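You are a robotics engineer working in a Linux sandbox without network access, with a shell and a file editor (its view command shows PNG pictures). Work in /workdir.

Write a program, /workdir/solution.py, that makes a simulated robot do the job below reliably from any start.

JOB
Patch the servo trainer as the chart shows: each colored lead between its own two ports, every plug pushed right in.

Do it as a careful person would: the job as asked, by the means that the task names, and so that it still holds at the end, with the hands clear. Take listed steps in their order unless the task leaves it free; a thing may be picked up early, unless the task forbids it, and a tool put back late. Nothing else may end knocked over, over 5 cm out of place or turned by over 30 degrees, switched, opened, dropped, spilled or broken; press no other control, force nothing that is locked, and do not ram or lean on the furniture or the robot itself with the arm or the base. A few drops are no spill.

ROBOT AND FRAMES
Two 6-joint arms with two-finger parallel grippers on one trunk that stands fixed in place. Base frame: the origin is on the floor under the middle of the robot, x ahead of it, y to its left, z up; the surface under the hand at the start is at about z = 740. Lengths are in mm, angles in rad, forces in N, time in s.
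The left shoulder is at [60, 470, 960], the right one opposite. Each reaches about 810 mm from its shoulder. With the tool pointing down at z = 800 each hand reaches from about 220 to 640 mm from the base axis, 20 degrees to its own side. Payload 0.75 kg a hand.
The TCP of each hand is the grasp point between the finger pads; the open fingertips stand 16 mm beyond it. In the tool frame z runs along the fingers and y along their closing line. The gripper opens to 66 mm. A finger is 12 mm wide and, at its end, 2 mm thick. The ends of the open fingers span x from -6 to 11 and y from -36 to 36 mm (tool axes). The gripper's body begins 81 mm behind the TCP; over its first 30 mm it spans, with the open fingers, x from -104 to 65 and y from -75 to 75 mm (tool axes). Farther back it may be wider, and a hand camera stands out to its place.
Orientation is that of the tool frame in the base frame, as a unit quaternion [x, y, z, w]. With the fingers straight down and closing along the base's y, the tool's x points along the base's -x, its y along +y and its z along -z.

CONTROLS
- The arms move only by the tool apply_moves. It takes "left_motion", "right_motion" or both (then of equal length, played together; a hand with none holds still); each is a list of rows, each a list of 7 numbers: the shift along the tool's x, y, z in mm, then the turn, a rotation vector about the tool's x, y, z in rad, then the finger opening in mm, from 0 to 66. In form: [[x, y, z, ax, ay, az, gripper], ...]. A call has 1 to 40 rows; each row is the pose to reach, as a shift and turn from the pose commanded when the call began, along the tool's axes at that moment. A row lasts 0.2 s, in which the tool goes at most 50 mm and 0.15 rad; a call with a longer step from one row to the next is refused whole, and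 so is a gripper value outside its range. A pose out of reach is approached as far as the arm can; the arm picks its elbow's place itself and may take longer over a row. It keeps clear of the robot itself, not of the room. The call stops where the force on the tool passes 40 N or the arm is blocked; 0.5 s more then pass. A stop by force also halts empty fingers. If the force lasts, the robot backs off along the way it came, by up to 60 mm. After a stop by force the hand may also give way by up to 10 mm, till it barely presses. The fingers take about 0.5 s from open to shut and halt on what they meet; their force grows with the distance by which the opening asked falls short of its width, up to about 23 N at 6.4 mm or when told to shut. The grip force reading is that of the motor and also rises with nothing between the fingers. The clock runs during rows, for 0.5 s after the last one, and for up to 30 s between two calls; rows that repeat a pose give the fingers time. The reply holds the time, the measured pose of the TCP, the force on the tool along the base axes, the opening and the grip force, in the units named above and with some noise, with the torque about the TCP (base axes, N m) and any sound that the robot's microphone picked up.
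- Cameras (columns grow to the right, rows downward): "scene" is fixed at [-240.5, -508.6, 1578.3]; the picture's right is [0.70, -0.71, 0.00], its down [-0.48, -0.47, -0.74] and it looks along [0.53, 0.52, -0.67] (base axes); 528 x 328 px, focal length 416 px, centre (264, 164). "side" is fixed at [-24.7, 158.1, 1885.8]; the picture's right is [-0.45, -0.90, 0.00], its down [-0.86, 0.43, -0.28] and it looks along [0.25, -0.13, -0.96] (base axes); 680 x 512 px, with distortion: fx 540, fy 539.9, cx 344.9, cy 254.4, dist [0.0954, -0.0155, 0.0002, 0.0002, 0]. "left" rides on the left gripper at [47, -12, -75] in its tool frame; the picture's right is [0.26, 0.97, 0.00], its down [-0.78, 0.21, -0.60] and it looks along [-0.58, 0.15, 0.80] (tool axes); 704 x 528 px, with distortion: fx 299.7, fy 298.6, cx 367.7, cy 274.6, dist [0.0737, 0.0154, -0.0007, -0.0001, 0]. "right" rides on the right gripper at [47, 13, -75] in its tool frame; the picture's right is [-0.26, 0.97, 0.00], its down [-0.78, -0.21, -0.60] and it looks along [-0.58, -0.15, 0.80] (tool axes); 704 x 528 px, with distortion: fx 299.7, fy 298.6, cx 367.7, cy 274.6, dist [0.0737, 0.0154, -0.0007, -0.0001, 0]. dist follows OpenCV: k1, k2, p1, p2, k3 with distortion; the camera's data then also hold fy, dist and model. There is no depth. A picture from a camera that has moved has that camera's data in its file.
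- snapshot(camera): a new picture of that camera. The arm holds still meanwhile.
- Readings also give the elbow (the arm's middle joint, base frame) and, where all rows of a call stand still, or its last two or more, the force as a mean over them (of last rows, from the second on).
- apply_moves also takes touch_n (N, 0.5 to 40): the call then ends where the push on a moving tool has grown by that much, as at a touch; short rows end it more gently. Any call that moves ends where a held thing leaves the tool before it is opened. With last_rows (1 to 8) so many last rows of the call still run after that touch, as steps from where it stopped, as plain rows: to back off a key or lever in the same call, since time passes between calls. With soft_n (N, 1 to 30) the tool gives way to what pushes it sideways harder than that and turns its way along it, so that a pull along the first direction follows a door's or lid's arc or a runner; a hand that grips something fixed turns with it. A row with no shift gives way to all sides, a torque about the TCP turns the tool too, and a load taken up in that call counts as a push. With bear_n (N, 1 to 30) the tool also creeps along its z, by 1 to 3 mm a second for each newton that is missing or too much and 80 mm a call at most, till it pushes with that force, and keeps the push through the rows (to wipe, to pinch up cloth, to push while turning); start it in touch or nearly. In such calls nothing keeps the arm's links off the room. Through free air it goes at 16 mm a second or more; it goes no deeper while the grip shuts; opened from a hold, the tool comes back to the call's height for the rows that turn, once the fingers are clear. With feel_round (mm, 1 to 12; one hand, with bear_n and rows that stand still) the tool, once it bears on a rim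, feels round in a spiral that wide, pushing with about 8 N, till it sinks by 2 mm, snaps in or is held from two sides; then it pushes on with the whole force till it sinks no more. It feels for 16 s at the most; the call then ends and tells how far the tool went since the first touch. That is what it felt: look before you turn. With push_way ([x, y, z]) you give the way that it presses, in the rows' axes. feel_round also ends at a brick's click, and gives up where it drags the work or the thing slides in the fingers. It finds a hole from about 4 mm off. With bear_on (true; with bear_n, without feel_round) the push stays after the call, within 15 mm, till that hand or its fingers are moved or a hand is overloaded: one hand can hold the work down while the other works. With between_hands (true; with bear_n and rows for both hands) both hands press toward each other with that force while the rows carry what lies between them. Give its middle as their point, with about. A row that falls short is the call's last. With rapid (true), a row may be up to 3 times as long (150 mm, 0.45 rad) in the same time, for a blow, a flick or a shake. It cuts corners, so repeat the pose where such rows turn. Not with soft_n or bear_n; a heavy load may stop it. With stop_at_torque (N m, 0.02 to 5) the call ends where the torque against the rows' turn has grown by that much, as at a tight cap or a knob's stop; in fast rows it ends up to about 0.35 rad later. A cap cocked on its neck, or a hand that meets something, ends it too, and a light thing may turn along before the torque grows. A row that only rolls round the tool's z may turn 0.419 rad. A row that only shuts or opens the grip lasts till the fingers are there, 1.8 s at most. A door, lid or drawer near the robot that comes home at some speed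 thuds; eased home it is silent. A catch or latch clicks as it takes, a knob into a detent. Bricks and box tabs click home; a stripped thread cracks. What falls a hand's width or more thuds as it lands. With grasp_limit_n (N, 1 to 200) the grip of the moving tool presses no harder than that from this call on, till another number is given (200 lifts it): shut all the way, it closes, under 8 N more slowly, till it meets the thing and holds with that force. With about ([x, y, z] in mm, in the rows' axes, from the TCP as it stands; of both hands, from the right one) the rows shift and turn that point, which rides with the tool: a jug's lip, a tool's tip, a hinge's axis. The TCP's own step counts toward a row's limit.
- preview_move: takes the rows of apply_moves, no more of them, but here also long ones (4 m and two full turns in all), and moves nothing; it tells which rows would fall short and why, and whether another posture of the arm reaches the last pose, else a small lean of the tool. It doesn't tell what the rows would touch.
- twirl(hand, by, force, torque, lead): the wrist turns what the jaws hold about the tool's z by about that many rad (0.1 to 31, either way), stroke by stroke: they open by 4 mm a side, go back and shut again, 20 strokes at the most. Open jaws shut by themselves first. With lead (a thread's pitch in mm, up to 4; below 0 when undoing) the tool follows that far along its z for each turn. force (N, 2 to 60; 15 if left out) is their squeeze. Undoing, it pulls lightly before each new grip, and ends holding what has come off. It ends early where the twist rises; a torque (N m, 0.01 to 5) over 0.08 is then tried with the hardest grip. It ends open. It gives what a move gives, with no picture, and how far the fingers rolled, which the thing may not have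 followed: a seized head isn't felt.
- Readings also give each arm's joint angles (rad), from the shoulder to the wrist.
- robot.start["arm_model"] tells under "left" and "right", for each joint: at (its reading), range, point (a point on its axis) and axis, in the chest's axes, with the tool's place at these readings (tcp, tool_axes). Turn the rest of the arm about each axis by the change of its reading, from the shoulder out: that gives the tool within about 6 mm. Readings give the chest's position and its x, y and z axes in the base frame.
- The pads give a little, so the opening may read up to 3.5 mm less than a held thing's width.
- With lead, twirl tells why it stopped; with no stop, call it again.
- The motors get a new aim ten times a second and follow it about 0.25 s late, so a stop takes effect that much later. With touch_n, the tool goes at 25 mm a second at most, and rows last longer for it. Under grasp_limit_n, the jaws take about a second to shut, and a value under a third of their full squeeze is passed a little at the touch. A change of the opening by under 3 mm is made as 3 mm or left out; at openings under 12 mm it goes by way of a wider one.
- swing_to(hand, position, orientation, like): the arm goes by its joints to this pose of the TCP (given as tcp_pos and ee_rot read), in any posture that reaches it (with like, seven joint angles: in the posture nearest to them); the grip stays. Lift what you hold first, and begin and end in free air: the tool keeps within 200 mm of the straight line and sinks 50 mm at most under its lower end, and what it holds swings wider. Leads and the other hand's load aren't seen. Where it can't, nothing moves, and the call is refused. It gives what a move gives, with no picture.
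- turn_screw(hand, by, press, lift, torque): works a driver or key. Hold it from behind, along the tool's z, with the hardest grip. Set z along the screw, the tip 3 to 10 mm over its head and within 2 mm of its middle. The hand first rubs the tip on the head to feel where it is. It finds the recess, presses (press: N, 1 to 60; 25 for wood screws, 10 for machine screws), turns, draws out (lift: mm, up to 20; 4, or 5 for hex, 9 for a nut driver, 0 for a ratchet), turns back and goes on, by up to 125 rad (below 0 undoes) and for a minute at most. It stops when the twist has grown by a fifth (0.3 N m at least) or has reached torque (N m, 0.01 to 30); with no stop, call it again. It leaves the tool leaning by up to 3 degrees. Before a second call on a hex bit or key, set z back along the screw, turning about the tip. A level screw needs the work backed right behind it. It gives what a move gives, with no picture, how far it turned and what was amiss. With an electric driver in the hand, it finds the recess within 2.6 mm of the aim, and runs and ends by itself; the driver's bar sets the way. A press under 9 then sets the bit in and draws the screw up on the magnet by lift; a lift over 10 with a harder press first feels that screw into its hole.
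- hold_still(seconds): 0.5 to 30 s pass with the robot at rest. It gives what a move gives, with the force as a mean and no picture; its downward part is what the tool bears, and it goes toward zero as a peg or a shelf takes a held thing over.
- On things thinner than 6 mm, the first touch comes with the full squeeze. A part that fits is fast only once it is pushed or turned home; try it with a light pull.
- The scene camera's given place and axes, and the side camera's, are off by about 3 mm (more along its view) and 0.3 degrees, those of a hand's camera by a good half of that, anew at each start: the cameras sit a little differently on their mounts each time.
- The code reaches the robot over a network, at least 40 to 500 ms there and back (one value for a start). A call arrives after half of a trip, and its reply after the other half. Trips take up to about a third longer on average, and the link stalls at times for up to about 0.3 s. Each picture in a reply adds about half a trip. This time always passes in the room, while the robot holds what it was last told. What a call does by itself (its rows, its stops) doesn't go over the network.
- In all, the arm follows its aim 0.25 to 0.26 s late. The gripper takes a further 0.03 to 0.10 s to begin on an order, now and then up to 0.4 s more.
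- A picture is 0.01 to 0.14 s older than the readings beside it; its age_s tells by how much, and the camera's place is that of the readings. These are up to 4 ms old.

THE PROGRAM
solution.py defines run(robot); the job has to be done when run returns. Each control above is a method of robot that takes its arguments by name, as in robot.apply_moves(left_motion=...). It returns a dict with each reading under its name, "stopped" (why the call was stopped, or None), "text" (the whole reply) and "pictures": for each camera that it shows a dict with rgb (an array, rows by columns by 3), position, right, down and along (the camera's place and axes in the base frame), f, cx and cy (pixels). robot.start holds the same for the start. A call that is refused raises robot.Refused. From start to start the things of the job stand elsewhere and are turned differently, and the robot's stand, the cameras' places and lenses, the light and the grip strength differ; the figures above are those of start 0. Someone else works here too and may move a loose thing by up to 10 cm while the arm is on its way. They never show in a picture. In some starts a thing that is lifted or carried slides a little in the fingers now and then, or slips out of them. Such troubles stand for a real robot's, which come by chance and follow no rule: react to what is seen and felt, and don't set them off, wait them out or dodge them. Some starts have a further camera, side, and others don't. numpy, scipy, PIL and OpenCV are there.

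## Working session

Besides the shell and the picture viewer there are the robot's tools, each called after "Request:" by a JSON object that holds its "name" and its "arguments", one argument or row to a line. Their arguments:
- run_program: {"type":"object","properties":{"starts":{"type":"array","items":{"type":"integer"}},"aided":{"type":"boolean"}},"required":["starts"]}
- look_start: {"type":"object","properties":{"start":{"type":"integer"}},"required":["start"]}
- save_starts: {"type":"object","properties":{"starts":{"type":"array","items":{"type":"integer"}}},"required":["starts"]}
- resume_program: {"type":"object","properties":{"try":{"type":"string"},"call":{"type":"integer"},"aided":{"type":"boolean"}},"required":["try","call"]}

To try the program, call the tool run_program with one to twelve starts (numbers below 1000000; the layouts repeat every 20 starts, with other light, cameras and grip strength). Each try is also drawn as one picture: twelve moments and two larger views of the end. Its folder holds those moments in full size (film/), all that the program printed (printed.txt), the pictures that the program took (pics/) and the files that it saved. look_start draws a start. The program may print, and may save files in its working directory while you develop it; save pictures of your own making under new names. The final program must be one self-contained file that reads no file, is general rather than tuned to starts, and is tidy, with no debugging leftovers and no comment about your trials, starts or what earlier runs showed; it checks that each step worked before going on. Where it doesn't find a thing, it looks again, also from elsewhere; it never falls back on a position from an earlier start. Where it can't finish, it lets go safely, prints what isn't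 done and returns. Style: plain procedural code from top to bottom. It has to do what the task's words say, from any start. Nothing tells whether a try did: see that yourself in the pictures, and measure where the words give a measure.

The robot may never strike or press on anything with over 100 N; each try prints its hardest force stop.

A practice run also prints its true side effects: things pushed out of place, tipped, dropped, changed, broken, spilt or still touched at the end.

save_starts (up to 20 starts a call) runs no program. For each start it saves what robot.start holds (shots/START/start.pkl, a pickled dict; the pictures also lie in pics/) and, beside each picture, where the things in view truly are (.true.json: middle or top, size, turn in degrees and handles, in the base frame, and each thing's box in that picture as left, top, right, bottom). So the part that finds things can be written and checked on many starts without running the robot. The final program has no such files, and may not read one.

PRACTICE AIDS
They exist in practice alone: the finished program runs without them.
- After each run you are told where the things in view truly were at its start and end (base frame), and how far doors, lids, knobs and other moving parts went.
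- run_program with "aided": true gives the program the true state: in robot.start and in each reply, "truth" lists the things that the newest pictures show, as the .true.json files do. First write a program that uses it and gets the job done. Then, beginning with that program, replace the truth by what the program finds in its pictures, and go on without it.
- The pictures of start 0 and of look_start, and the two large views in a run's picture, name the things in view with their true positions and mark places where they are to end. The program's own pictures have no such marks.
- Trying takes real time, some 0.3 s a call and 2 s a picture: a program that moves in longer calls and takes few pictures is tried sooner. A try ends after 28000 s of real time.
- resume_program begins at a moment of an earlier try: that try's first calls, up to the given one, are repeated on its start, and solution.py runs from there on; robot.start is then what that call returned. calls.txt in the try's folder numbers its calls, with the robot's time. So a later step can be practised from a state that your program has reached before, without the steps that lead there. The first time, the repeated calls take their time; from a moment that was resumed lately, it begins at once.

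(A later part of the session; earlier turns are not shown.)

```bash
cd /workdir; cat src/j_act.py src/k_main.py src/dev.py mk.sh
```

```text
# ---------------------------------------------------------------- taking and laying down

LIFT = 65.0


def hover(job):
    """Go over the job's plug and look at it closely; the job takes the grasp that suits what is seen."""
    color = job["plug"]["color"]
    for _ in range(3):
        hand, before = job["hand"], job["plug"]["pose"]
        if not travel(hand, posture(hand, shift(0, 0, HOVER) @ job["tool"]), OPEN):
            return False
        view = look(hand)
        note_table(view)
        seen = [plug for plug in lying(color) if plug["view"] is view and apart(plug["pose"], before) < 70]
        if not seen:
            say("not seen from hover")  #D
            S["lying"] = [plug for plug in S["lying"] if plug["color"] != color or apart(plug["pose"], before) > 1]
            return False
        plug = min(seen, key=lambda plug: apart(plug["pose"], before))
        best = best_grasp(color, plug["pose"], job["port"])
        same = best and best_grasp(color, plug["pose"], job["port"], best["cost"] + 3, [job["grasp"]], [hand])
        say("hover", where(plug["pose"]), brief(plug), best and (best["grasp"]["name"], round(best["cost"], 1)), bool(same))  #D
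        if best is None:
            return False
        job.update(same or best, plug=plug)
        if same and apart(plug["pose"], before) < 20 and plug["pose"][:3, 0] @ before[:3, 0] > 0.9:
            return True
    return False


def holding(hand):
    return abs(S[hand]["opening"] - S[hand]["width"]) < 2


def pick_up(job):
    """Close the fingers on the job's plug and lift it."""
    hand, tool = job["hand"], job["tool"]
    S[hand]["width"] = 2 * (BODY_R if job["grasp"]["station"] < BODY_HALF else PIN_R) - 1
    steer(hand, [shift(0, 0, height) @ tool for height in (20, 8, 3, 0)])
    miss = apart(hand_pose(hand), tool)
    if miss < 4:
        set_grip(hand, 0)
    say("grip", (inv(levelled(job["plug"]["pose"])) @ hand_pose(hand) @ inv(job["grasp"]["tool"]))[:3, 3], S[hand]["opening"], S[hand]["force"])  #D
    S[hand]["held"] = pinched(inv(hand_pose(hand)) @ levelled(job["plug"]["pose"]))
    if holding(hand):
        forget(job["plug"])
        go(hand, shift(0, 0, HOVER) @ tool, 8, rest=0)
        go(hand, shift(0, 0, LIFT) @ tool, 10, rest=0)
    return holding(hand)


def let_go(hand):
    """Open the fingers where they are and draw the hand up."""
    follow(hand, [S[hand]["q"]])
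    set_grip(hand, OPEN)
    go(hand, shift(0, 0, 30) @ hand_pose(hand), 8, rest=0)
    rise(hand)


def carry_to(hand, tool):
    q = posture(hand, tool)
    if q is not None:
        follow(hand, best_route(hand, S[hand]["q"], q, OPEN, 22, S[hand]["held"])[0])
    return q is not None and holding(hand) and apart(hand_pose(hand), tool) < 10


def lay_down(job):
    """Lay the held plug on a free spot, or else back where it came from; returns the place."""
    hand, held = job["hand"], S[job["hand"]]["held"]
    tool = best_spot(hand, held, job)
    for tool in ([] if tool is None else [tool]) + [job["tool"]]:
        say("lay down at", where(tool @ held))  #D
        if holding(hand) and carry_to(hand, shift(0, 0, HOVER) @ tool):
            steer(hand, [shift(0, 0, height) @ tool for height in (10, 0)])
            break
    place = local(hand_pose(hand))[:2, 3]
    let_go(hand)
    return place


# ---------------------------------------------------------------- plugging in

HOME, PUSH_Z = 30.0, -3.5
AIMS = ((0, 1), (0, 4), (0, -2), (2.5, 2), (-2.5, 2), (0, 6.5))


def check_grip(view, color):
    """Measure anew how the plug sits in the fingers; False if it cannot be made out."""
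    hand = view["hand"]
    tool, held = true_pose(hand, view["q"]), S[hand]["held"]

    def worth(fit):
        return fit["hits"] + fit["ends"] + fit["pin"] + fit["tip"]

    best = fit_plug(view, color, tool @ held, (2.0, 0.5, 1.0, 0.1, 0.04, 0.015), (8, 5, 4, 3, 2), 0.5)
    if best["rear"] < 5 or worth(best) < 45:
        starts = [tool @ held @ shift(x, 0, 0) @ turn("y", pitch) for x in range(-15, 16, 5) for pitch in range(-30, 31, 10)]
        fits = [fit_plug(view, color, start, (4.0, 0.5, 1.5, 0.1, 0.1, 0.015), (8, 4, 3, 2), 0.5) for start in starts]
        other = max(fits, key=lambda fit: worth(fit) - apart(fit["pose"] @ shift(PIN_TIP), best["pose"] @ shift(PIN_TIP)) / 3)
        say("   other", brief(other), worth(other), worth(best))  #D
        best = other if worth(other) > worth(best) + 8 else best
    change = untwist(inv(held) @ inv(tool) @ best["pose"])  #D
    say("grip check", brief(best), worth(best), change[:3], np.degrees(change[3:]), "tip", carry(inv(held) @ inv(tool) @ best["pose"], [PIN_TIP, 0, 0]) - [PIN_TIP, 0, 0])  #D
    if worth(best) < 22:
        return False
    S[hand]["held"] = inv(tool) @ best["pose"]
    return True


def socket_in(view, port):
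    """A port's pose as this picture shows it."""
    fit = track_trainer(view, inv(view["pose"]) @ S["trainer"], (6, 4, 3, 2, 2), (2.0, 0.006))
    socket = port_pose(port, view["pose"] @ fit["seen"] if fit["hits"] >= 20 and fit["share"] > 0.45 else None)
    say("socket", fit["hits"], round(fit["share"], 2), (inv(port_pose(port)) @ socket)[:3, 3])  #D
    return socket


def tip_in(hand, socket):
    return carry(inv(socket) @ hand_pose(hand) @ S[hand]["held"], [PIN_TIP, 0, 0])


def feed(hand, socket, roll, aim):
    """Feed the pin in by small steps, so that it bears only lightly if it misses the hole."""
    held, stalls = S[hand]["held"], 0
    lead = steer(hand, [tool_for(socket, held, roll, depth, *aim) for depth in (-9, -6, -3.5)])
    trace = []  #D
    for _ in range(0 if lead is None else 18):
        before = tip_in(hand, socket)
        trace.append(before.round(1).tolist())  #D
        if before[0] > 17 or stalls == 2 or not holding(hand):
            break
        if 5 < before[0] < 9:
            aim = before[1:]
        goal = pose(pos=lead) @ tool_for(socket, held, roll, before[0] + 3.5, *aim)
        if not go(hand, goal, push=socket[:3, 0] * (5 if before[0] > 7 else 2 * stalls)):
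            break
        stalls = stalls + 1 if tip_in(hand, socket)[0] < before[0] + 0.7 else 0
    say("feed", trace[:1], [t[0] for t in trace], trace[-1:], S[hand]["force"])  #D
    return tip_in(hand, socket)[0] > 11 and holding(hand)


def plug_in(job):
    """Carry the held plug to its port and put its pin in far enough to stay."""
    hand, color, port = job["hand"], job["plug"]["color"], job["port"]
    socket, way = port_pose(port), way_in(hand, S[hand]["held"], port)
    for depth in sorted({job["lane"] + PIN_TIP, GATE_DEPTH}):
        if not (way and carry_to(hand, tool_for(socket, S[hand]["held"], way[1], depth, 0, GATE_RISE))):
            return False
    check_grip(look(hand), color)
    for attempt, aim in enumerate(AIMS):
        way = way_in(hand, S[hand]["held"], port)
        if way is None:
            return False
        stations = ((-14, 1),) if attempt else ((-32, 6), (-14, 1))
        steer(hand, [tool_for(socket, S[hand]["held"], way[1], depth, 0, above) for depth, above in stations], 10)
        if not holding(hand):
            return False
        view = look(hand)
        check_grip(view, color)
        socket = socket_in(view, port)
        if feed(hand, socket, way[1], aim):
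            follow(hand, [S[hand]["q"]])
            check_grip(look(hand), color)
            tip = tip_in(hand, socket)
            say("tip", tip)  #D
            if tip[0] > 10 and np.hypot(*tip[1:]) < 7:
                return True
        go(hand, pose(pos=socket[:3, 0] * -(tip_in(hand, socket)[0] + 18)) @ hand_pose(hand), 6)
    return False


def pusher(socket, x, tilt, roll):
    """The tool's pose with its fingertips' front corners just under a port's axis, at x."""
    return socket @ shift(x, 0, 0) @ turn("x", roll) @ tool_at([0, 0, PUSH_Z], 0, tilt) @ shift(3, 0, -16)


def seated_depth(view, socket, color):
    """How deep the plug of this color sits in a port, or None if the picture shows none there."""
    fits = [fit_plug(view, color, socket @ shift(depth - PIN_TIP), (4.0, 0.5, 0.3, 0.15, 0.02, 0.02), (5, 3, 2, 2), 0.0)
            for depth in (30, 26, 22, 18, 14, 10)]
    best = max(fits, key=lambda fit: fit["hits"] + fit["ends"])
    depth = (inv(socket) @ best["pose"])[0, 3] + PIN_TIP
    say("seated", color, round(depth, 1), brief(best))  #D
    return depth if best["hits"] >= 12 and best["ends"] >= 3 and depth < HOME + 2.5 else None


def push(hand, socket, tilt, roll, depth):
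    """Close the fingers loosely behind a plug's body and push ever harder till it snaps home or goes no farther."""
    rear, end = depth - PIN_TIP - BODY_HALF, HOME - PIN_TIP - BODY_HALF + 3
    snapped, force = False, 0

    def corner():
        return carry(inv(socket) @ hand_pose(hand), [-3, 0, 16]) - [0, 0, PUSH_Z]

    lead = steer(hand, [shift(0, 0, height) @ pusher(socket, rear - 5, tilt, roll) for height in (30, 10, 3, 0)], 12)
    if lead is not None and np.hypot(*corner()[1:]) < 3:
        set_grip(hand, 8)
        trace = []  #D
        for _ in range(32):
            before = corner()[0]
            moved = go(hand, pose(pos=lead * [0, 1, 1]) @ pusher(socket, min(before + 2.5, end), tilt, roll),
                       push=socket[:3, 0] * force)
            snapped, gain = "snap" in S["heard"], corner()[0] - before
            trace.append(f"{force}:{corner()[0] + 64:.1f}/{-S[hand]['force'] @ socket[:3, 0]:.0f}/{corner()[2]:.0f}")  #D
            if snapped or not moved or np.hypot(*corner()[1:]) > 5 or corner()[0] > end + 1:
                break
            if gain < 0.5 and (np.linalg.norm(S[hand]["force"]) > 37 or force > 44 or before > end - 2.5 and force > 26):
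                break
            force += (5 if force < 20 else 3) * (gain < 1)
        say("push", snapped, " ".join(trace), corner()[1:])  #D
        go(hand, pose(pos=socket[:3, 0] * -2) @ hand_pose(hand))
    set_grip(hand, OPEN)
    go(hand, shift(-4, 0, 30) @ hand_pose(hand), 8, rest=0)
    return snapped


def is_home(port, depth):
    return depth is not None and depth > HOME - (2.0 if port in S["snapped"] else 0.7)


def press_home(port):
    """Look at the plug in a port and push it till it is right in; returns the last picture if nothing moved after it."""
    socket, color, options, view, unseen = port_pose(port), S["plugged"][port], [], None, 0
    for hand, tilt, roll in itertools.product(HANDS, (25, 32), (0, 10, -10, 20, -20)):
        over = posture(hand, shift(0, 0, 95) @ pusher(socket, -20, tilt, roll))
        low = [posture(hand, pusher(socket, x, tilt, roll)) for x in (-55, -31)]
        if over is not None and all(q is not None for q in low):
            cost = strain(low[1]) + abs(roll) / 10 + (tilt - 25) / 10 + 0.3 * np.abs(over - S[hand]["q"]).max()
            options.append([cost, hand, tilt, roll, over])
    for attempt in range(6 if options else 0):
        option = min(options, key=lambda option: option[0])
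        _, hand, tilt, roll, over = option
        option[0] += 0.7 * attempt
        if not travel(hand, over, OPEN):
            continue
        view = look(hand)
        socket = socket_in(view, port)
        depth = seated_depth(view, socket, color)
        if depth is None:
            option[0] += 2
            unseen += 1
            if unseen == 3:
                del S["plugged"][port]
                S["snapped"].discard(port)
                break
        elif is_home(port, depth):
            S["home"].add(port)
            break
        elif push(hand, socket, tilt, roll, depth):
            S["snapped"].add(port)
            return None
    return view


# ---------------------------------------------------------------- the job

def do_job(job):
    """Take one plug to its port, or to a better place, and look at what that changed."""
    color, port = job["plug"]["color"], job["port"]
    place = local(job["plug"]["pose"])[:2, 3]
    say("JOB", color, where(job["plug"]["pose"]), "->", port, job["hand"], job["grasp"]["name"], round(job["cost"], 1), job["direct"], job["aside"], job["lane"])  #D
    if not hover(job):
        S["setbacks"].append(color)
        S["tried"].append((color, job["grasp"]["name"]))
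        return place
    hand = job["hand"]
    if not pick_up(job):
        say("pick failed")  #D
        S["setbacks"].append(color)
        S["tried"].append((color, job["grasp"]["name"]))
        let_go(hand)
    elif job["direct"] and not job["aside"] and plug_in(job):
        S["plugged"][port] = color
        let_go(hand)
        press_home(port)
        place = job.get("end", (-130, PORT_Y[port]))
    else:
        S["tried"].append((color, job["grasp"]["name"]))
        place = lay_down(job)
    S["lying"] = [plug for plug in S["lying"] if plug["color"] != color]
    S["cords"][color][:] = 0
    return place


def check_all():
    """Look along the ports and push in whatever is not right in."""
    view = None
    for port in sorted(set(S["plugged"]) - S["home"]):
        if view and is_home(port, seated_depth(view, socket_in(view, port), S["plugged"][port])):
            S["home"].add(port)
        else:
            view = press_home(port)


def patch():
    checks = 0
    for _ in range(50):
        job = next_job()
        if job:
            S["home"] = set()
            place = do_job(job)
            if len(S["plugged"]) < len(PORT_Y):
                note_table(look_at((place[0], place[1], 0), 330))
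                search_table(place)
        elif len(S["home"]) == len(PORT_Y) or checks == 3:
            return
        else:
            checks += 1
            check_all()
            S["sought"] = set()
            search_table((-130, 0), everywhere=len(S["plugged"]) < len(PORT_Y))


def run(robot):
    S.update({"robot": robot, "aim known": None, "plugged": {}, "snapped": set(), "home": set(), "lying": [],
              "sought": set(), "tried": [], "setbacks": [],
              "cords": {color: np.zeros(MAP_X.shape, np.float32) for color in COLORS}})
    S["robot"] = wrap_robot(robot)  #D
    if not get_bearings(robot):
        print("Not done: the trainer was not found, so nothing is patched.")
        return
    S["wiring"] = read_chart()
    if S["wiring"]:
        search_table((-230, 400), everywhere=True)
        patch()
    for hand in HANDS:
        park(hand)
    if not S["wiring"]:
        print("Not done: the chart could not be read, so nothing is patched.")
        return
    undone = [f"{color} in port {port + 1}" for color in COLORS for port in S["wiring"][color] if port not in S["home"]]
    print("Not done: " + ", ".join(undone) + "." if undone else "All twelve plugs are right in.")

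import pickle,time as _time
np.set_printoptions(suppress=True,linewidth=200,precision=1)
LOG=[]
_f=open('log.txt','w')
def say(*a):
    print(f"[{S.get('calls',0)} v{len(VIEWS)-1}]",*a,file=_f);_f.flush()
def wrap_robot(robot):
    class W: pass
    w=W();w.Refused=robot.Refused;w.start=robot.start
    def mk(n):
        def f(**k):
            r=getattr(robot,n)(**k);S['calls']=S.get('calls',0)+1;S['t']=r.get('time',S.get('t',0))
            LOG.append((n,k,{a:b for a,b in r.items() if a!='pictures'}))
            if 'thud' in str(r.get('heard','')): say('THUD',r['heard'])
            if r.get('stopped') or 'short' in r['text']: say('STOP',r['stopped'],[l for l in r['text'].split('\n') if not l.startswith(('left_','right_','chest','time','left j','right j','stop'))])
            return r
        return f
    for n in ('apply_moves','snapshot','swing_to','hold_still','preview_move'): setattr(w,n,mk(n))
    return w
VIEWS=[]
_look=look
def look(hand):
    v=_look(hand);VIEWS.append({**{k:x for k,x in v.items() if k not in('rgb','gray','clear')},'jpg':cv2.imencode('.png',v['rgb'].astype(np.uint8))[1],'call':S['calls'],'held':S[hand].get('held'),'plugged':dict(S['plugged'])});say('look',len(VIEWS)-1,hand[0]) if False else None;return v
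def dump():
    pickle.dump((LOG,VIEWS,state()),open('log.pkl','wb'))
def resume(robot,path):
    S.update(pickle.load(open('/workdir/runs/'+path+'/log.pkl','rb'))[2]);S['robot']=wrap_robot(robot)
def extra(r): return [l for l in r['text'].split('\n') if not l.startswith(('left_','right_','chest','time','left j','right j'))]

def state(): return {**{k:v for k,v in S.items() if k!='robot'},'lying':[{**p,'view':None} for p in S['lying']]}
def where(p):T=local(p);return f"({T[0,3]:.0f},{T[1,3]:.0f},{T[2,3]:.1f},{heading(T):.0f})"
def brief(f): return f"h{f['hits']} s{f['share']:.2f} e{f['ends']} r{f['rear']} p{f['pin']} t{f['tip']}"
STATES={}
_next_job=next_job
def next_job():
    import copy;st=state();st['cords']={c:(m*255).astype(np.uint8) for c,m in st['cords'].items()};STATES[S['calls']]=zlib.compress(pickle.dumps(st),1);return _next_job()
import zlib
_run=run
def run(robot):
    try: _run(robot)
    finally: dump();pickle.dump(STATES,open('states.pkl','wb'));say('END',S.get('t'),sorted(S['home']))
def resume(robot,path,call):
    S.update(pickle.loads(zlib.decompress(pickle.load(open('/workdir/runs/'+path+'/states.pkl','rb'))[call])));S['robot']=wrap_robot(robot)
    S['cords']={c:m.astype(np.float32)/255 for c,m in S['cords'].items()}
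#!/bin/bash
cd /workdir; cat src/[a-k]_*.py src/dev.py $1 > solution.py; python3 -m py_compile solution.py && wc -l solution.py
```

```bash
cd /workdir; grep -v -E "feed|socket|grip check|other|seated|push |tip " runs/014_start24/log.txt | cut -c1-170 | sed -n 14,200p
```

```text
[25 v7] right sight 113 0.73
[27 v8] right sight 208 0.72
[29 v9] right sight 196 0.91
[31 v10] right sight 129 0.77
[33 v11] right sight 83 0.77
[33 v11] right (array([ 0.2, -0.6,  0.8]), np.int64(56)) [1.8 8.7 6.6 1.3 6.3 8.  2.3 7.7 6.7 6.9 6.2 7.5] [522.3  57.  742.5] [-0.4 -0.1  0.1 -0.4  0.1 -0.4 -0.1  0.9 -0
[57 v21] search done; missing set()
[57 v21] JOB green (-71,-396,7.0,-93) -> 10 right (-3, 15, 0, 0) 0.6 True False -107.0
[59 v22] hover (-74,-396,6.9,-94) h48 s1.00 e24 r9 p11 t4 ((-3, 15, 0, 0), np.float32(0.8)) True
[64 v22] grip [-1.4 -0.1 -0.3] 13.2 [-4.7 -3.   3.5]
[111 v27] search done; missing set()
[111 v27] JOB green (-40,126,6.9,96) -> 5 left (-3, 15, -10, 0) 6.9 True False -107.0
[111 v27] travel failed -4.041397345264038
[115 v28] hover (-44,126,6.8,96) h43 s0.90 e20 r5 p19 t5 ((-3, 15, -10, 0), np.float64(7.3)) True
[120 v28] grip [-1.6  1.2 -0.1] 13.0 [-2.2  1.1  1.7]
[161 v33] search done; missing set()
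[161 v33] JOB blue (-201,-25,7.0,82) -> 6 right (-3, 25, 0, 0) 4.4 True False -107.0
[165 v34] hover (-205,-22,6.8,82) h37 s0.77 e19 r4 p9 t5 ((-3, 15, 0, 0), np.float64(7.6)) True
[170 v34] grip [1.7 0.8 0.6] 13.0 [-1.9 -5.6  2.8]
[233 v40] search done; missing set()
[233 v40] JOB blue (-222,-180,6.9,-125) -> 7 right (-3, 25, 10, 0) 4.7 True False -107.0
[235 v41] hover (-225,-181,6.8,-126) h42 s0.88 e19 r5 p12 t5 ((-3, 25, 10, 0), np.float64(5.9)) True
[240 v41] grip [-0.8  0.3  0.6] 13.4 [ -5.5 -10.9   3.5]
[272 v48] search done; missing set()
[272 v48] JOB orange (-28,-346,7.0,-90) -> 11 right (-3, 25, 0, 180) 10.0 False False -107.0
[274 v49] hover (-34,-347,6.8,-91) h37 s0.88 e15 r8 p9 t0 ((-3, 15, 10, 0), np.float64(3.2)) False
[276 v50] hover (-33,-347,7.0,-90) h48 s0.98 e24 r9 p12 t2 ((-3, 15, 10, 0), np.float64(4.1)) True
[281 v50] grip [ 0.5 -0.1 -0.2] 13.4 [0.4 0.1 5.4]
[329 v55] search done; missing set()
[329 v55] JOB orange (-25,330,7.0,90) -> 2 left (-3, 25, -20, 0) 15.0 False False -107.0
[329 v55] travel failed -11.148152368058334
[333 v56] hover (-30,330,6.9,90) h47 s0.98 e24 r9 p16 t5 ((4, 5, -10, 0), np.float64(8.7)) False
[335 v57] hover (-29,331,7.0,89) h49 s1.00 e25 r10 p15 t4 ((-3, 25, 10, 180), np.float64(13.9)) False
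[337 v58] hover (-29,329,6.9,90) h40 s0.98 e16 r8 p7 t0 ((-3, 25, 10, 180), np.float64(13.6)) True
[342 v58] grip [-0.1 -1.6  0.2] 13.0 [-4.1  0.9  5.1]
[344 v58] lay down at (-160,200,8.0,90)
[353 v59] search done; missing set()
[353 v59] JOB orange (-174,228,7.0,128) -> 2 left (-3, 15, 0, 0) 1.1 True False -107.0
[355 v60] hover (-179,229,6.8,127) h43 s0.91 e20 r7 p10 t0 ((4, 15, 0, 0), np.float64(4.7)) True
[360 v60] grip [-1.4 -0.6 -0.5] 13.0 [-6.4  4.1  2.7]
[403 v65] search done; missing set()
[403 v65] JOB red (-262,348,7.0,93) -> 0 left (-3, 15, 0, 0) 0.9 True False -107.0
[405 v66] hover (-267,350,6.9,93) h47 s1.00 e23 r8 p19 t5 ((-3, 15, 10, 0), np.float64(5.3)) False
[407 v67] hover (-267,350,6.8,93) h42 s0.95 e20 r8 p9 t2 ((-3, 15, 10, 0), np.float64(2.4)) True
[412 v67] grip [-1.2 -0.4  0.1] 13.4 [-0.4  0.5  3.9]
[456 v74] search done; missing set()
[456 v74] JOB red (-224,137,7.0,-123) -> 1 left (-3, 15, 0, 0) 0.5 True False -107.0
[458 v75] hover (-229,137,6.9,-124) h40 s0.93 e16 r6 p6 t5 ((-3, 15, 0, 0), np.float32(5.6)) True
[463 v75] grip [ 0.5  0.5 -0.5] 13.2 [-4.4  4.   3.8]
[504 v80] search done; missing set()
[504 v80] JOB black (-147,379,7.0,92) -> 9 left (-3, 25, 0, 0) 10.0 False False -107.0
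[506 v81] hover (-152,380,6.8,93) h45 s0.96 e21 r8 p17 t5 ((-3, 25, 0, 0), np.float32(10.4)) True
[511 v81] grip [-0.4  0.7  0.3] 13.0 [-1.2 -0.6  8.2]
[513 v81] lay down at (-190,-160,8.0,-90)
[524 v82] search done; missing set()
[524 v82] JOB black (-190,-165,7.0,-68) -> 9 right (-3, 15, 0, 0) 0.5 True False -107.0
[526 v83] hover (-193,-166,7.1,-67) h34 s0.71 e16 r8 p14 t3 ((4, 25, 0, 0), np.float32(3.7)) True
[531 v83] grip [-1.7  1.6  0.5] 14.4 [-4.6 -9.8  3.4]
[576 v88] search done; missing set()
[576 v88] JOB blue (-83,-95,7.0,21) -> 7 right (-3, 25, 0, 0) 4.8 True False -107.0
[580 v89] hover (-78,-86,7.3,31) h34 s0.74 e15 r1 p0 t0 ((-9, 25, 0, 0), np.float64(5.1)) True
[585 v89] grip [1.6 0.1 1.6] 13.4 [-5.9 -7.9  4.4]
[621 v98] search done; missing set()
[621 v98] JOB blue (-52,-88,7.0,21) -> 7 right (4, 25, 0, 0) 3.1 True False -107.0
[623 v99] hover (-52,-87,7.1,23) h33 s0.70 e13 r0 p12 t1 ((-3, 25, 0, 0), np.float64(5.5)) True
[628 v99] grip [ 0.3 -0.4  0.3] 13.0 [-5.9 -6.6  3.8]
[632 v100] lay down at (-135,-160,8.0,0)
[641 v101] search done; missing set()
[641 v101] JOB black (-135,-3,7.0,83) -> 8 right (4, 25, 0, 0) 4.1 True False -107.0
[643 v102] not seen from hover
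[645 v103] search done; missing set()
[645 v103] JOB black (-135,-2,7.0,82) -> 8 right (4, 25, -10, 0) 3.6 True False -107.0
[647 v104] hover (-139,1,7.1,84) h26 s0.54 e13 r5 p3 t0 ((4, 25, -10, 0), np.float64(6.8)) True
[652 v104] grip [ 1.1  0.3 -0.2] 14.4 [4.7 7.8 6.5]
[693 v109] search done; missing set()
[693 v109] JOB blue (-131,-154,7.0,-56) -> 7 right (-9, 25, 0, 0) 5.5 True False -107.0
[695 v110] not seen from hover
[699 v112] search done; missing set()
[699 v112] JOB blue (-129,-153,7.0,-58) -> 7 right (-3, 25, 0, 0) 5.7 True False -107.0
[701 v113] not seen from hover
[703 v114] search done; missing set()
[703 v114] JOB yellow (-139,-79,7.0,77) -> 3 left (-3, 5, -10, 0) 7.2 True False -207.0
[707 v115] hover (-143,-76,6.9,77) h46 s0.98 e25 r10 p7 t5 ((4, 5, -10, 0), np.float64(11.5)) True
[712 v115] grip [0.3 0.7 1. ] 13.2 [  6.5 -10.6  -0.2]
[762 v121] search done; missing set()
[762 v121] JOB yellow (-241,-4,7.0,-133) -> 4 left (-3, 25, 0, 0) 0.0 True False -107.0
[766 v122] hover (-246,-2,6.7,-133) h42 s0.88 e19 r7 p7 t5 ((4, 25, 0, 0), np.float32(1.8)) True
[771 v122] grip [ 0.7 -0.9 -0.1] 13.0 [ 3.4 -2.   7.8]
[813 v126] STOP stopped in row 2 (left hand): the force on the tool passed its limit at 40 N (the readings are from after the stop); the commanded pose is now the measure
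[859 v129] STOP stopped in row 2 (left hand): the force on the tool passed its limit at 40 N (the readings are from after the stop); the commanded pose is now the measure
[900 v132] search done; missing set()
[900 v132] JOB blue (-135,-146,6.9,-60) -> 7 right (-3, 15, 0, 0) 4.7 True False -107.0
[904 v133] not seen from hover
[908 v135] search done; missing set()
[908 v135] JOB blue (-130,-154,7.0,-60) -> 7 right (-9, 15, 0, 0) 6.0 True False -107.0
[910 v136] not seen from hover
[912 v137] search done; missing set()
[912 v137] JOB blue (-131,-153,7.0,-60) -> 7 right (-9, 25, 10, 0) 5.7 True False -107.0
[914 v138] hover (-133,-154,6.8,-59) h33 s0.69 e13 r6 p8 t1 ((-3, 25, 10, 0), np.float64(7.0)) True
[919 v138] grip [-0.5 -0.   0.7] 13.4 [2.  4.3 7.1]
[952 v146] search done; missing set()
[952 v146] JOB blue (-49,-111,7.0,21) -> 7 right (-9, 35, -10, 0) 20.6 True False -107.0
[952 v146] travel failed -0.12216076895284544
[956 v147] not seen from hover
[986 v161] search done; missing set()
[986 v161] JOB blue (-47,-117,7.0,24) -> 7 left (4, 5, -28, 0) 34.2 False False -107.0
[988 v162] not seen from hover
[1023 v177] search done; missing set()
[1023 v177] JOB blue (-43,-116,6.9,11) -> 7 left (-3, 5, -28, 0) 33.5 False False -107.0
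[1025 v178] not seen from hover
[1062 v194] search done; missing set()
[1104 v213] search done; missing set()
[1138 v228] search done; missing set()
[1170 v242] search done; missing set()
[1170 v242] JOB blue (-48,-120,7.0,20) -> 7 right (-9, 25, -20, 0) 30.5 False False -107.0
[1174 v243] not seen from hover
[1206 v258] search done; missing set()
[1206 v258] JOB blue (-70,-125,7.0,-144) -> 7 right (4, 25, 0, 180) 19.8 False False -107.0
[1210 v259] not seen from hover
[1216 v262] search done; missing set()
[1216 v262] JOB blue (-67,-111,7.0,6) -> 7 right (-3, 25, -10, 0) 11.4 True False -107.0
[1218 v263] not seen from hover
[1224 v266] search done; missing set()
[1224 v266] JOB blue (-65,-111,6.9,3) -> 7 right (-3, 25, 10, 0) 11.8 True False -107.0
[1226 v267] not seen from hover
[1232 v270] search done; missing set()
[1232 v270] JOB blue (-64,-112,7.1,-176) -> 7 right (32, 25, 0, 180) 19.7 False False -107.0
[1234 v271] not seen from hover
[1240 v274] search done; missing set()
[1240 v274] JOB blue (-64,-112,6.9,3) -> 7 right (-3, 15, 10, 0) 11.5 True False -107.0
[1242 v275] not seen from hover
[1248 v278] search done; missing set()
[1248 v278] JOB blue (-64,-112,7.1,-175) -> 7 right (-3, 25, 0, 180) 19.1 False False -107.0
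[1250 v279] not seen from hover
[1256 v282] search done; missing set()
[1256 v282] JOB blue (-64,-113,7.1,-174) -> 7 right (4, 15, 0, 180) 19.7 False False -107.0
[1258 v283] not seen from hover
[1264 v286] search done; missing set()
[1264 v286] JOB blue (-63,-113,6.9,4) -> 7 right (-9, 25, -10, 0) 11.1 True False -107.0
[1266 v287] not seen from hover
[1272 v290] search done; missing set()
[1272 v290] JOB blue (-63,-113,7.0,-174) -> 7 right (4, 25, -10, 180) 20.5 False False -107.0
[1274 v291] not seen from hover
[1280 v294] search done; missing set()
[1280 v294] JOB blue (-64,-113,7.0,-174) -> 7 right (4, 15, 10, 180) 21.2 False False -107.0
[1282 v295] not seen from hover
[1288 v298] search done; missing set()
[1288 v298] JOB blue (-62,-113,6.9,5) -> 7 right (-3, 25, 0, 0) 11.9 True False -107.0
[1290 v299] not seen from hover
[1296 v302] search done; missing set()
[1296 v302] JOB blue (-63,-113,6.8,5) -> 7 right (-9, 25, 10, 0) 11.5 True False -107.0
[1298 v303] not seen from hover
[1304 v306] search done; missing set()
[1304 v306] JOB blue (-63,-113,7.1,-174) -> 7 right (32, 15, 0, 180) 20.1 False False -107.0
[1306 v307] not seen from hover
[1312 v310] search done; missing set()
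[1312 v310] JOB blue (-64,-113,7.0,6) -> 7 right (-3, 35, 0, 0) 12.2 True False -107.0
[1314 v311] not seen from hover
[1320 v314] search done; missing set()
[1320 v314] JOB blue (-63,-113,7.1,-174) -> 7 right (4, 25, 10, 180) 20.8 False False -107.0
[1322 v315] not seen from hover
[1328 v318] search done; missing set()
[1328 v318] JOB blue (-63,-114,7.1,-174) -> 7 right (-3, 25, -10, 180) 20.8 False False -107.0
[1330 v319] not seen from hover
[1336 v322] search done; missing set()
[1336 v322] JOB blue (-63,-113,7.0,-174) -> 7 right (4, 25, 0, 180) 21.4 False False -107.0
[1338 v323] not seen from hover
[1344 v326] search done; missing set()
[1344 v326] JOB blue (-64,-114,7.1,-175) -> 7 right (32, 25, -10, 180) 21.5 False False -107.0
[1346 v327] hover (-52,-117,7.1,15) h20 s0.62 e12 r5 p2 t0 ((-9, 25, 0, 0), np.float64(19.3)) False
[1348 v328] not seen from hover
[1352 v330] search done; missing set()
[1352 v330] JOB blue (-70,-114,7.0,-173) -> 7 right (4, 5, 0, 0) 18.3 True False -107.0
[1354 v331] not seen from hover
[1358 v333] search done; missing set()
[1358 v333] JOB blue (-71,-115,7.1,-173) -> 7 right (-3, 15, 0, 180) 18.6 False False -107.0
[1360 v334] not seen from hover
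[1364 v336] search done; missing set()
[1364 v336] JOB blue (-71,-114,7.0,-174) -> 7 right (4, 5, -10, 0) 20.1 True False -107.0
[1366 v337] not seen from hover
[1372 v340] search done; missing set()
[1373 v340] END 1929.8 []
```

```bash
cd /workdir; grep -v -E "feed|socket|grip check|other|seated|push |tip " runs/014_start21/log.txt | cut -c1-170 | sed -n 14,200p
```

```text
[25 v7] right sight 110 0.74
[27 v8] right sight 206 0.74
[29 v9] right sight 215 0.95
[31 v10] right sight 141 0.83
[33 v11] right sight 91 0.87
[33 v11] right (array([ 1. , -0.2,  2.9]), np.int64(56)) [2.1 8.3 5.9 2.1 6.3 7.7 1.8 7.7 5.9 4.9 6.6 0.5] [520.8  66.1 742.5] [ 0.  -0.4 -0.1  2.  -1.7  0.9  0.5 -0.2  1
[57 v21] search done; missing set()
[57 v21] JOB green (-68,-308,7.0,-91) -> 10 right (-3, 25, 10, 0) 1.5 True False -107.0
[59 v22] hover (-70,-307,6.9,-92) h43 s0.90 e20 r5 p15 t5 ((-3, 25, 10, 0), np.float32(2.5)) True
[64 v22] grip [-0.4 -0.5  0.8] 13.3 [1.  0.5 4.4]
[109 v27] search done; missing set()
[109 v27] JOB green (-136,187,7.0,101) -> 5 left (-3, 25, 0, 0) 0.2 True False -107.0
[111 v28] hover (-140,186,6.7,101) h43 s0.91 e20 r5 p8 t5 ((4, 25, 0, 0), np.float32(3.6)) True
[116 v28] grip [-0.8  1.1 -0.8] 12.8 [-6.9  7.2  4.2]
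[146 v35] search done; missing set()
[146 v35] JOB green (-22,16,7.1,-4) -> 5 left (-3, 25, 0, 0) 0.2 True False -107.0
[148 v36] not seen from hover
[150 v37] search done; missing set()
[150 v37] JOB green (-19,25,7.1,-3) -> 5 left (4, 25, 0, 0) 1.0 True False -107.0
[152 v38] not seen from hover
[154 v39] search done; missing set()
[154 v39] JOB green (-19,24,7.1,-3) -> 5 left (-9, 25, 0, 0) 1.7 True False -107.0
[156 v40] not seen from hover
[158 v41] search done; missing set()
[158 v41] JOB green (-19,24,7.1,-3) -> 5 left (-3, 15, 0, 0) 1.9 True False -107.0
[160 v42] not seen from hover
[162 v43] search done; missing set()
[162 v43] JOB orange (-113,-322,6.9,-89) -> 11 right (-3, 25, 0, 0) 0.5 True False -107.0
[166 v44] hover (-118,-329,6.9,-88) h47 s0.98 e23 r9 p13 t5 ((-3, 25, 0, 0), np.float64(3.0)) True
[171 v44] grip [-0.9  1.3 -0.7] 12.8 [-6.9 -5.9  6. ]
[216 v49] search done; missing set()
[216 v49] JOB green (-19,24,7.1,-2) -> 5 left (-3, 25, -10, 0) 2.2 True False -107.0
[218 v50] not seen from hover
[220 v51] search done; missing set()
[220 v51] JOB green (-19,24,7.1,-3) -> 5 left (-3, 25, 10, 0) 2.3 True False -107.0
[222 v52] not seen from hover
[224 v53] search done; missing set()
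[224 v53] JOB yellow (-204,-138,7.0,99) -> 3 right (-3, 25, 0, 0) 10.0 False False -107.0
[228 v54] hover (-206,-134,6.8,99) h47 s0.98 e23 r8 p13 t5 ((-3, 25, 0, 0), np.float32(10.0)) True
[233 v54] grip [ 1.4 -0.  -0. ] 12.8 [-0.9 -0.5  5.2]
[235 v54] lay down at (-190,0,8.0,90)
[246 v55] search done; missing set()
[246 v55] JOB yellow (-186,2,7.0,91) -> 3 left (4, 15, 0, 0) 2.4 True False -107.0
[248 v56] hover (-189,1,6.8,91) h42 s0.88 e18 r5 p18 t5 ((4, 15, 0, 0), np.float64(4.9)) True
[253 v56] grip [-2.3 -1.6  0.5] 12.8 [-6.5 10.9  2.4]
[299 v61] search done; missing set()
[299 v61] JOB green (-14,17,7.1,-3) -> 5 left (-3, 25, 0, 0) 3.1 True False -107.0
[303 v62] not seen from hover
[305 v63] search done; missing set()
[305 v63] JOB black (-70,189,6.8,-70) -> 9 left (-3, 15, 0, 0) 10.7 False False -157.0
[307 v64] hover (-71,192,6.8,-69) h46 s0.96 e22 r7 p9 t2 ((-3, 15, 0, 0), np.float64(11.0)) True
[312 v64] grip [-0.  -0.8 -1.5] 12.8 [2.9 0.1 5.8]
[314 v64] lay down at (-135,-80,9.0,-60)
[329 v67] search done; missing set()
[329 v67] JOB orange (-2,352,7.0,84) -> 2 left (-3, 25, 0, 180) 10.0 False False -107.0
[333 v68] hover (-4,352,6.7,83) h40 s0.95 e16 r7 p8 t0 ((-3, 25, 0, 180), np.float32(12.2)) True
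[338 v68] grip [ 0.3 -0.9  0.7] 12.8 [-11.6  -1.2   3.8]
[340 v68] lay down at (-135,280,8.0,90)
[349 v69] search done; missing set()
[349 v69] JOB orange (-136,289,7.0,102) -> 2 left (-3, 15, 0, 0) 0.5 True False -107.0
[351 v70] hover (-139,288,6.8,102) h47 s0.98 e23 r9 p19 t5 ((-3, 15, 0, 0), np.float32(1.9)) True
[356 v70] grip [ 1.   0.7 -0.7] 12.8 [-0.9  1.8  4.7]
[396 v75] search done; missing set()
[396 v75] JOB red (-270,119,6.9,-91) -> 1 left (-3, 15, -10, 0) 2.1 True False -107.0
[398 v76] hover (-273,123,7.0,-91) h48 s0.98 e24 r9 p16 t5 ((-3, 15, -10, 0), np.float64(5.1)) True
[403 v76] grip [-1.  -1.1 -0.8] 13.3 [ 2.5 -0.8  5.9]
[447 v81] search done; missing set()
[447 v81] JOB red (-239,380,7.0,129) -> 0 left (-3, 15, 0, 0) 1.5 True False -107.0
[449 v82] hover (-242,379,6.8,130) h48 s1.00 e24 r9 p14 t2 ((-3, 15, 0, 0), np.float64(4.5)) True
[454 v82] grip [0.5 0.7 0.2] 13.3 [ 2.1 -0.4  3.8]
[499 v87] search done; missing set()
[499 v87] JOB black (-132,-76,6.9,-60) -> 9 right (-3, 15, 10, 0) 3.6 True False -107.0
[503 v88] hover (-135,-80,6.9,-61) h48 s1.00 e24 r9 p14 t1 ((-3, 15, 10, 0), np.float64(5.4)) True
[508 v88] grip [-0.  -1.7 -1.7] 13.0 [-0.6 -0.6  5.7]
[559 v95] search done; missing set()
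[559 v95] JOB black (-231,-44,7.0,120) -> 8 right (4, 25, 0, 0) 1.3 True False -107.0
[563 v96] hover (-235,-45,7.1,123) h32 s0.78 e10 r7 p6 t0 ((4, 25, 0, 0), np.float64(1.8)) True
[568 v96] grip [ 2.1  0.5 -0.2] 13.3 [ 0.6 -1.1  2. ]
[615 v101] search done; missing set()
[615 v101] JOB green (-15,13,7.1,-2) -> 5 left (4, 25, -10, 0) 2.7 True False -107.0
[619 v102] not seen from hover
[621 v103] search done; missing set()
[621 v103] JOB blue (-224,-421,7.0,-82) -> 7 right (-3, 25, 0, 0) 1.4 True False -107.0
[625 v104] hover (-226,-421,6.7,-82) h46 s0.98 e23 r8 p10 t0 ((-3, 25, 0, 0), np.float64(4.8)) True
[630 v104] grip [-0.1  0.4 -0.5] 12.8 [2.1 1.8 5.8]
[716 v129] travel failed -30.722066680093576
[718 v129] travel failed -30.773034329387997
[729 v134] search done; missing {'blue'}
[729 v134] JOB blue (-74,-83,7.0,7) -> 7 right (-3, 25, 0, 0) 5.7 True False -107.0
[731 v135] hover (-74,-81,7.0,3) h48 s0.98 e24 r10 p11 t5 ((-3, 25, 0, 0), np.float64(3.8)) True
[736 v135] grip [0.6 0.5 0.6] 12.8 [-4.4 -8.2  2.6]
[775 v139] STOP stopped in row 2 (right hand): the held thing left the tool; the commanded pose is now the measured one []
[797 v141] search done; missing {'blue'}
[797 v141] JOB green (0,35,7.2,0) -> 5 left (-9, 25, -10, 0) 4.4 True False -107.0
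[801 v142] not seen from hover
[803 v143] search done; missing {'blue'}
[803 v143] JOB green (-22,21,7.1,1) -> 5 left (-3, 15, -10, 0) 2.7 True False -107.0
[805 v144] not seen from hover
[807 v145] search done; missing {'blue'}
[807 v145] JOB green (-19,22,7.1,-0) -> 5 left (-9, 15, 0, 0) 3.3 True False -107.0
[809 v146] not seen from hover
[811 v147] search done; missing {'blue'}
[811 v147] JOB green (-19,22,7.1,1) -> 5 left (4, 25, 10, 0) 3.7 True False -107.0
[813 v148] not seen from hover
[815 v149] search done; missing {'blue'}
[815 v149] JOB green (-19,22,7.1,2) -> 5 left (-9, 25, 10, 0) 4.0 True False -107.0
[817 v150] not seen from hover
[819 v151] search done; missing {'blue'}
[819 v151] JOB yellow (-202,-37,7.0,-116) -> 4 left (4, 25, 0, 0) 1.9 True False -107.0
[821 v152] hover (-208,-38,7.0,-115) h45 s0.94 e21 r6 p6 t5 ((-3, 15, 0, 0), np.float32(1.6)) True
[826 v152] grip [0.1 0.9 0.2] 13.0 [2.4 1.5 8.7]
[868 v157] search done; missing {'blue'}
[868 v157] JOB green (-23,8,7.1,-1) -> 5 left (-9, 15, -10, 0) 4.0 True False -107.0
[870 v158] not seen from hover
[872 v159] search done; missing {'blue'}
[872 v159] JOB green (-19,25,7.1,-1) -> 5 left (-3, 15, 10, 0) 4.7 True False -107.0
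[872 v159] travel failed -0.580857143664602
[876 v160] not seen from hover
[878 v161] search done; missing {'blue'}
[878 v161] JOB green (-20,21,7.1,2) -> 5 left (-3, 25, 10, 0) 5.6 True False -107.0
[880 v162] not seen from hover
[882 v163] search done; missing {'blue'}
[882 v163] JOB green (-20,22,7.1,3) -> 5 left (-3, 35, 10, 0) 5.8 True False -107.0
[884 v164] not seen from hover
[886 v165] search done; missing {'blue'}
[886 v165] JOB green (-20,22,7.1,0) -> 5 left (-9, 15, 10, 0) 5.9 True False -107.0
[888 v166] not seen from hover
[890 v167] search done; missing {'blue'}
[890 v167] JOB green (-20,22,7.1,1) -> 5 left (4, 25, 10, 0) 6.7 True False -107.0
[892 v168] not seen from hover
[894 v169] search done; missing {'blue'}
[894 v169] JOB green (-20,22,7.1,1) -> 5 left (4, 35, 10, 0) 6.8 True False -107.0
[896 v170] not seen from hover
[898 v171] search done; missing {'blue'}
[898 v171] JOB green (-20,22,7.1,0) -> 5 left (-9, 25, 10, 0) 6.8 True False -107.0
[900 v172] not seen from hover
[902 v173] search done; missing {'blue'}
[902 v173] JOB green (-20,22,7.1,2) -> 5 left (-9, 25, 0, 0) 6.9 True False -107.0
[904 v174] not seen from hover
[906 v175] search done; missing {'blue'}
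[906 v175] JOB green (-20,22,7.1,2) -> 5 left (-3, 35, 0, 0) 6.8 True False -107.0
[906 v175] travel failed -0.8941649000861602
[910 v176] not seen from hover
[912 v177] search done; missing {'blue'}
[912 v177] JOB green (-20,22,7.1,0) -> 5 left (-9, 35, 10, 0) 7.1 True False -107.0
[914 v178] not seen from hover
[916 v179] search done; missing {'blue'}
[916 v179] JOB green (-20,22,7.1,1) -> 5 left (-3, 15, 10, 0) 7.8 True False -107.0
[918 v180] not seen from hover
[920 v181] search done; missing {'blue'}
[920 v181] JOB green (-20,22,7.1,3) -> 5 left (-9, 35, 0, 0) 7.6 True False -107.0
[920 v181] travel failed -0.871744660304465
[924 v182] not seen from hover
[926 v183] search done; missing {'blue'}
[926 v183] JOB green (-20,22,7.1,1) -> 5 left (-3, 25, 10, 0) 8.5 True False -107.0
[928 v184] not seen from hover
[930 v185] search done; missing {'blue'}
[930 v185] JOB green (-20,21,7.1,2) -> 5 left (-3, 15, 0, 0) 8.0 True False -107.0
[930 v185] travel failed -0.13419158250322027
[934 v186] not seen from hover
[936 v187] search done; missing {'blue'}
[936 v187] JOB green (-20,22,7.1,1) -> 5 left (-3, 35, 10, 0) 8.6 True False -107.0
[938 v188] not seen from hover
[940 v189] search done; missing {'blue'}
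[940 v189] JOB green (-20,22,7.1,1) -> 5 left (-9, 15, 10, 0) 9.0 True False -107.0
[942 v190] not seen from hover
[944 v191] search done; missing {'blue'}
[944 v191] JOB green (-20,21,7.1,2) -> 5 left (4, 35, 0, 0) 8.0 True False -107.0
[944 v191] travel failed -0.877626575872327
[948 v192] not seen from hover
[950 v193] search done; missing {'blue'}
[950 v193] JOB green (-20,22,7.1,2) -> 5 left (4, 25, 10, 0) 9.7 True False -107.0
[952 v194] not seen from hover
[954 v195] search done; missing {'blue'}
[954 v195] JOB green (-20,22,7.1,1) -> 5 left (4, 15, 10, 0) 8.9 True False -107.0
[956 v196] not seen from hover
[958 v197] search done; missing {'blue'}
[958 v197] JOB green (-20,22,7.1,2) -> 5 left (4, 35, 10, 0) 9.8 True False -107.0
[960 v198] not seen from hover
[962 v199] search done; missing {'blue'}
[962 v199] JOB green (-20,22,7.1,2) -> 5 left (-9, 25, 0, 0) 9.9 True False -107.0
[962 v199] travel failed -0.2488187511574509
[966 v200] not seen from hover
[968 v201] search done; missing {'blue'}
[969 v201] END 1403.4 []
```

```bash
cd /workdir; awk -F'[][ ]' '$2>=109 && $2<=150' runs/014_start21/log.txt | cut -c1-260; echo; awk -F'[][ ]' '$2>=621 && $2<=800' runs/014_start21/log.txt | cut -c1-260
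```

```text
[109 v27] search done; missing set()
[109 v27] JOB green (-136,187,7.0,101) -> 5 left (-3, 25, 0, 0) 0.2 True False -107.0
[111 v28] hover (-140,186,6.7,101) h43 s0.91 e20 r5 p8 t5 ((4, 25, 0, 0), np.float32(3.6)) True
[116 v28] grip [-0.8  1.1 -0.8] 12.8 [-6.9  7.2  4.2]
[120 v29] grip check h22 s1.00 e16 r6 p12 t5 55 [0.3 0.2 0.4] [ 0.1 -0.5  0.1] tip [0.3 0.2 0.9]
[123 v30] grip check h22 s1.00 e16 r6 p11 t3 52 [-0.  -0.1  0.1] [ 1.3 -0.6 -0.1] tip [-0.  -0.2  0.6]
[123 v30] socket 37 0.69 [-5.5 -1.3  1.4]
[132 v30] feed [[-3.6, 0.1, 0.8]] [-3.6, -1.0, 2.2, 5.6, 7.9, 16.1, 19.0] [[19.0, 0.8, -0.3]] [-17.4  13.    3.1]
[134 v31] grip check h22 s1.00 e16 r6 p9 t5 52 [-0.2  0.1 -0.1] [-1.2 -0.   0.2] tip [-0.2  0.3 -0.1]
[134 v31] tip [18.2  0.7 -0.2]
[140 v32] socket 363 0.96 [2.  0.5 0.1]
[140 v32] seated green 26.0 h1 s0.02 e0 r0 p2 t0
[142 v33] socket 345 0.97 [1.4 0.4 0.5]
[142 v33] seated green 32.1 h1 s0.02 e1 r1 p5 t2
[144 v34] socket 342 0.98 [1.6 0.7 0.2]
[144 v34] seated green 9.9 h1 s0.02 e1 r1 p3 t0
[146 v35] search done; missing set()
[146 v35] JOB green (-22,16,7.1,-4) -> 5 left (-3, 25, 0, 0) 0.2 True False -107.0
[148 v36] not seen from hover
[150 v37] search done; missing set()
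[150 v37] JOB green (-19,25,7.1,-3) -> 5 left (4, 25, 0, 0) 1.0 True False -107.0

[621 v103] search done; missing set()
[621 v103] JOB blue (-224,-421,7.0,-82) -> 7 right (-3, 25, 0, 0) 1.4 True False -107.0
[625 v104] hover (-226,-421,6.7,-82) h46 s0.98 e23 r8 p10 t0 ((-3, 25, 0, 0), np.float64(4.8)) True
[630 v104] grip [-0.1  0.4 -0.5] 12.8 [2.1 1.8 5.8]
[634 v105] grip check h22 s0.96 e17 r7 p11 t3 53 [-0.3  0.  -0.2] [ 0.2 -0.3 -0.5] tip [-0.3 -0.4  0.1]
[637 v106] grip check h23 s0.96 e17 r7 p11 t3 54 [0.  0.  0.1] [-0.2 -0.2 -0. ] tip [0.  0.  0.3]
[637 v106] socket 19 0.46 [0. 0. 0.]
[650 v106] feed [[-3.8, -0.0, 0.7]] [-3.8, -1.1, 1.1, 2.4, 2.5, 5.5, 5.6, 7.3, 8.5, 8.9, 9.2] [[9.2, 2.7, -7.0]] [-24.  -16.3   8.6]
[653 v107]    other h22 s0.92 e17 r7 p7 t3 49 38
[653 v107] grip check h22 s0.92 e17 r7 p7 t3 49 [-0.6  0.   0.9] [-0.4 -6.1  0.4] tip [-0.9  0.4  5.9]
[653 v107] socket 20 0.53 [-5.3  0.6  1. ]
[665 v107] feed [[-3.4, 0.1, 3.3]] [-3.4, 0.1, 3.6, 5.2, 5.9, 7.0, 12.8, 14.8, 15.1, 14.9] [[14.9, 1.5, -3.8]] [-10.7  -1.8  -7.7]
[667 v108]    other h26 s0.96 e20 r9 p13 t5 64 50
[667 v108] grip check h26 s0.96 e20 r9 p13 t5 64 [ 0.  -0.  -0.6] [-0.6 -8.8  0.1] tip [-0.5  0.1  6.6]
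[667 v108] tip [12.7  0.2  2.1]
[673 v109] socket 285 0.87 [0.4 0.3 0.1]
[673 v109] seated blue 30.0 h0 s0.00 e0 r0 p7 t3
[675 v110] socket 312 0.87 [0.6 0.4 0.6]
[675 v110] seated blue 30.0 h0 s0.00 e0 r0 p6 t1
[677 v111] socket 323 0.88 [0.3 0.5 0.2]
[677 v111] seated blue 30.0 h0 s0.00 e0 r0 p6 t0
[716 v129] travel failed -30.722066680093576
[718 v129] travel failed -30.773034329387997
[729 v134] search done; missing {'blue'}
[729 v134] JOB blue (-74,-83,7.0,7) -> 7 right (-3, 25, 0, 0) 5.7 True False -107.0
[731 v135] hover (-74,-81,7.0,3) h48 s0.98 e24 r10 p11 t5 ((-3, 25, 0, 0), np.float64(3.8)) True
[736 v135] grip [0.6 0.5 0.6] 12.8 [-4.4 -8.2  2.6]
[740 v136] grip check h20 s0.91 e16 r7 p13 t3 52 [-0.2  0.   0.2] [ 0.5 -0.3  0.3] tip [-0.2  0.3  0.4]
[743 v137] grip check h22 s0.96 e17 r8 p13 t3 55 [-0.1  0.   0.2] [ 0.6 -0.6  0.2] tip [-0.1  0.2  0.7]
[743 v137] socket 31 0.79 [0.4 0.2 0.2]
[755 v137] feed [[-3.6, -0.1, 0.4]] [-3.6, -0.9, 1.5, 1.9, 4.7, 5.3, 7.2, 12.0, 15.9, 17.5] [[17.5, 1.6, -0.4]] [-20.2 -15.3   4.4]
[757 v138] grip check h24 s1.00 e18 r8 p3 t0 45 [-0.2  0.   0.1] [ 0.4 -0.9 -0.3] tip [-0.2 -0.2  0.8]
[757 v138] tip [17.1  0.6  0.2]
[763 v139] socket 285 0.88 [0.4 0.2 0.2]
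[763 v139] seated blue 17.4 h46 s0.96 e24 r9 p6 t3
[775 v139] STOP stopped in row 2 (right hand): the held thing left the tool; the commanded pose is now the measured one []
[775 v139] push False 0:12.5/2/1 0:15.4/-0/4 0:16.1/12/1 5:16.5/14/1 10:17.0/10/2 15:19.5/4/2 15:27.7/6/6 [-1.2  6.5]
[781 v140] socket 276 0.85 [0.5 0.1 0.5]
[781 v140] seated blue 28.4 h46 s0.94 e25 r10 p9 t5
[792 v140] push True 0:23.7/-1/0 0:25.0/-1/1 0:25.2/8/1 5:27.7/13/1 5:27.8/17/0 10:29.6/6/1 [1.3 0.8]
[797 v141] search done; missing {'blue'}
[797 v141] JOB green (0,35,7.2,0) -> 5 left (-9, 25, -10, 0) 4.4 True False -107.0
```

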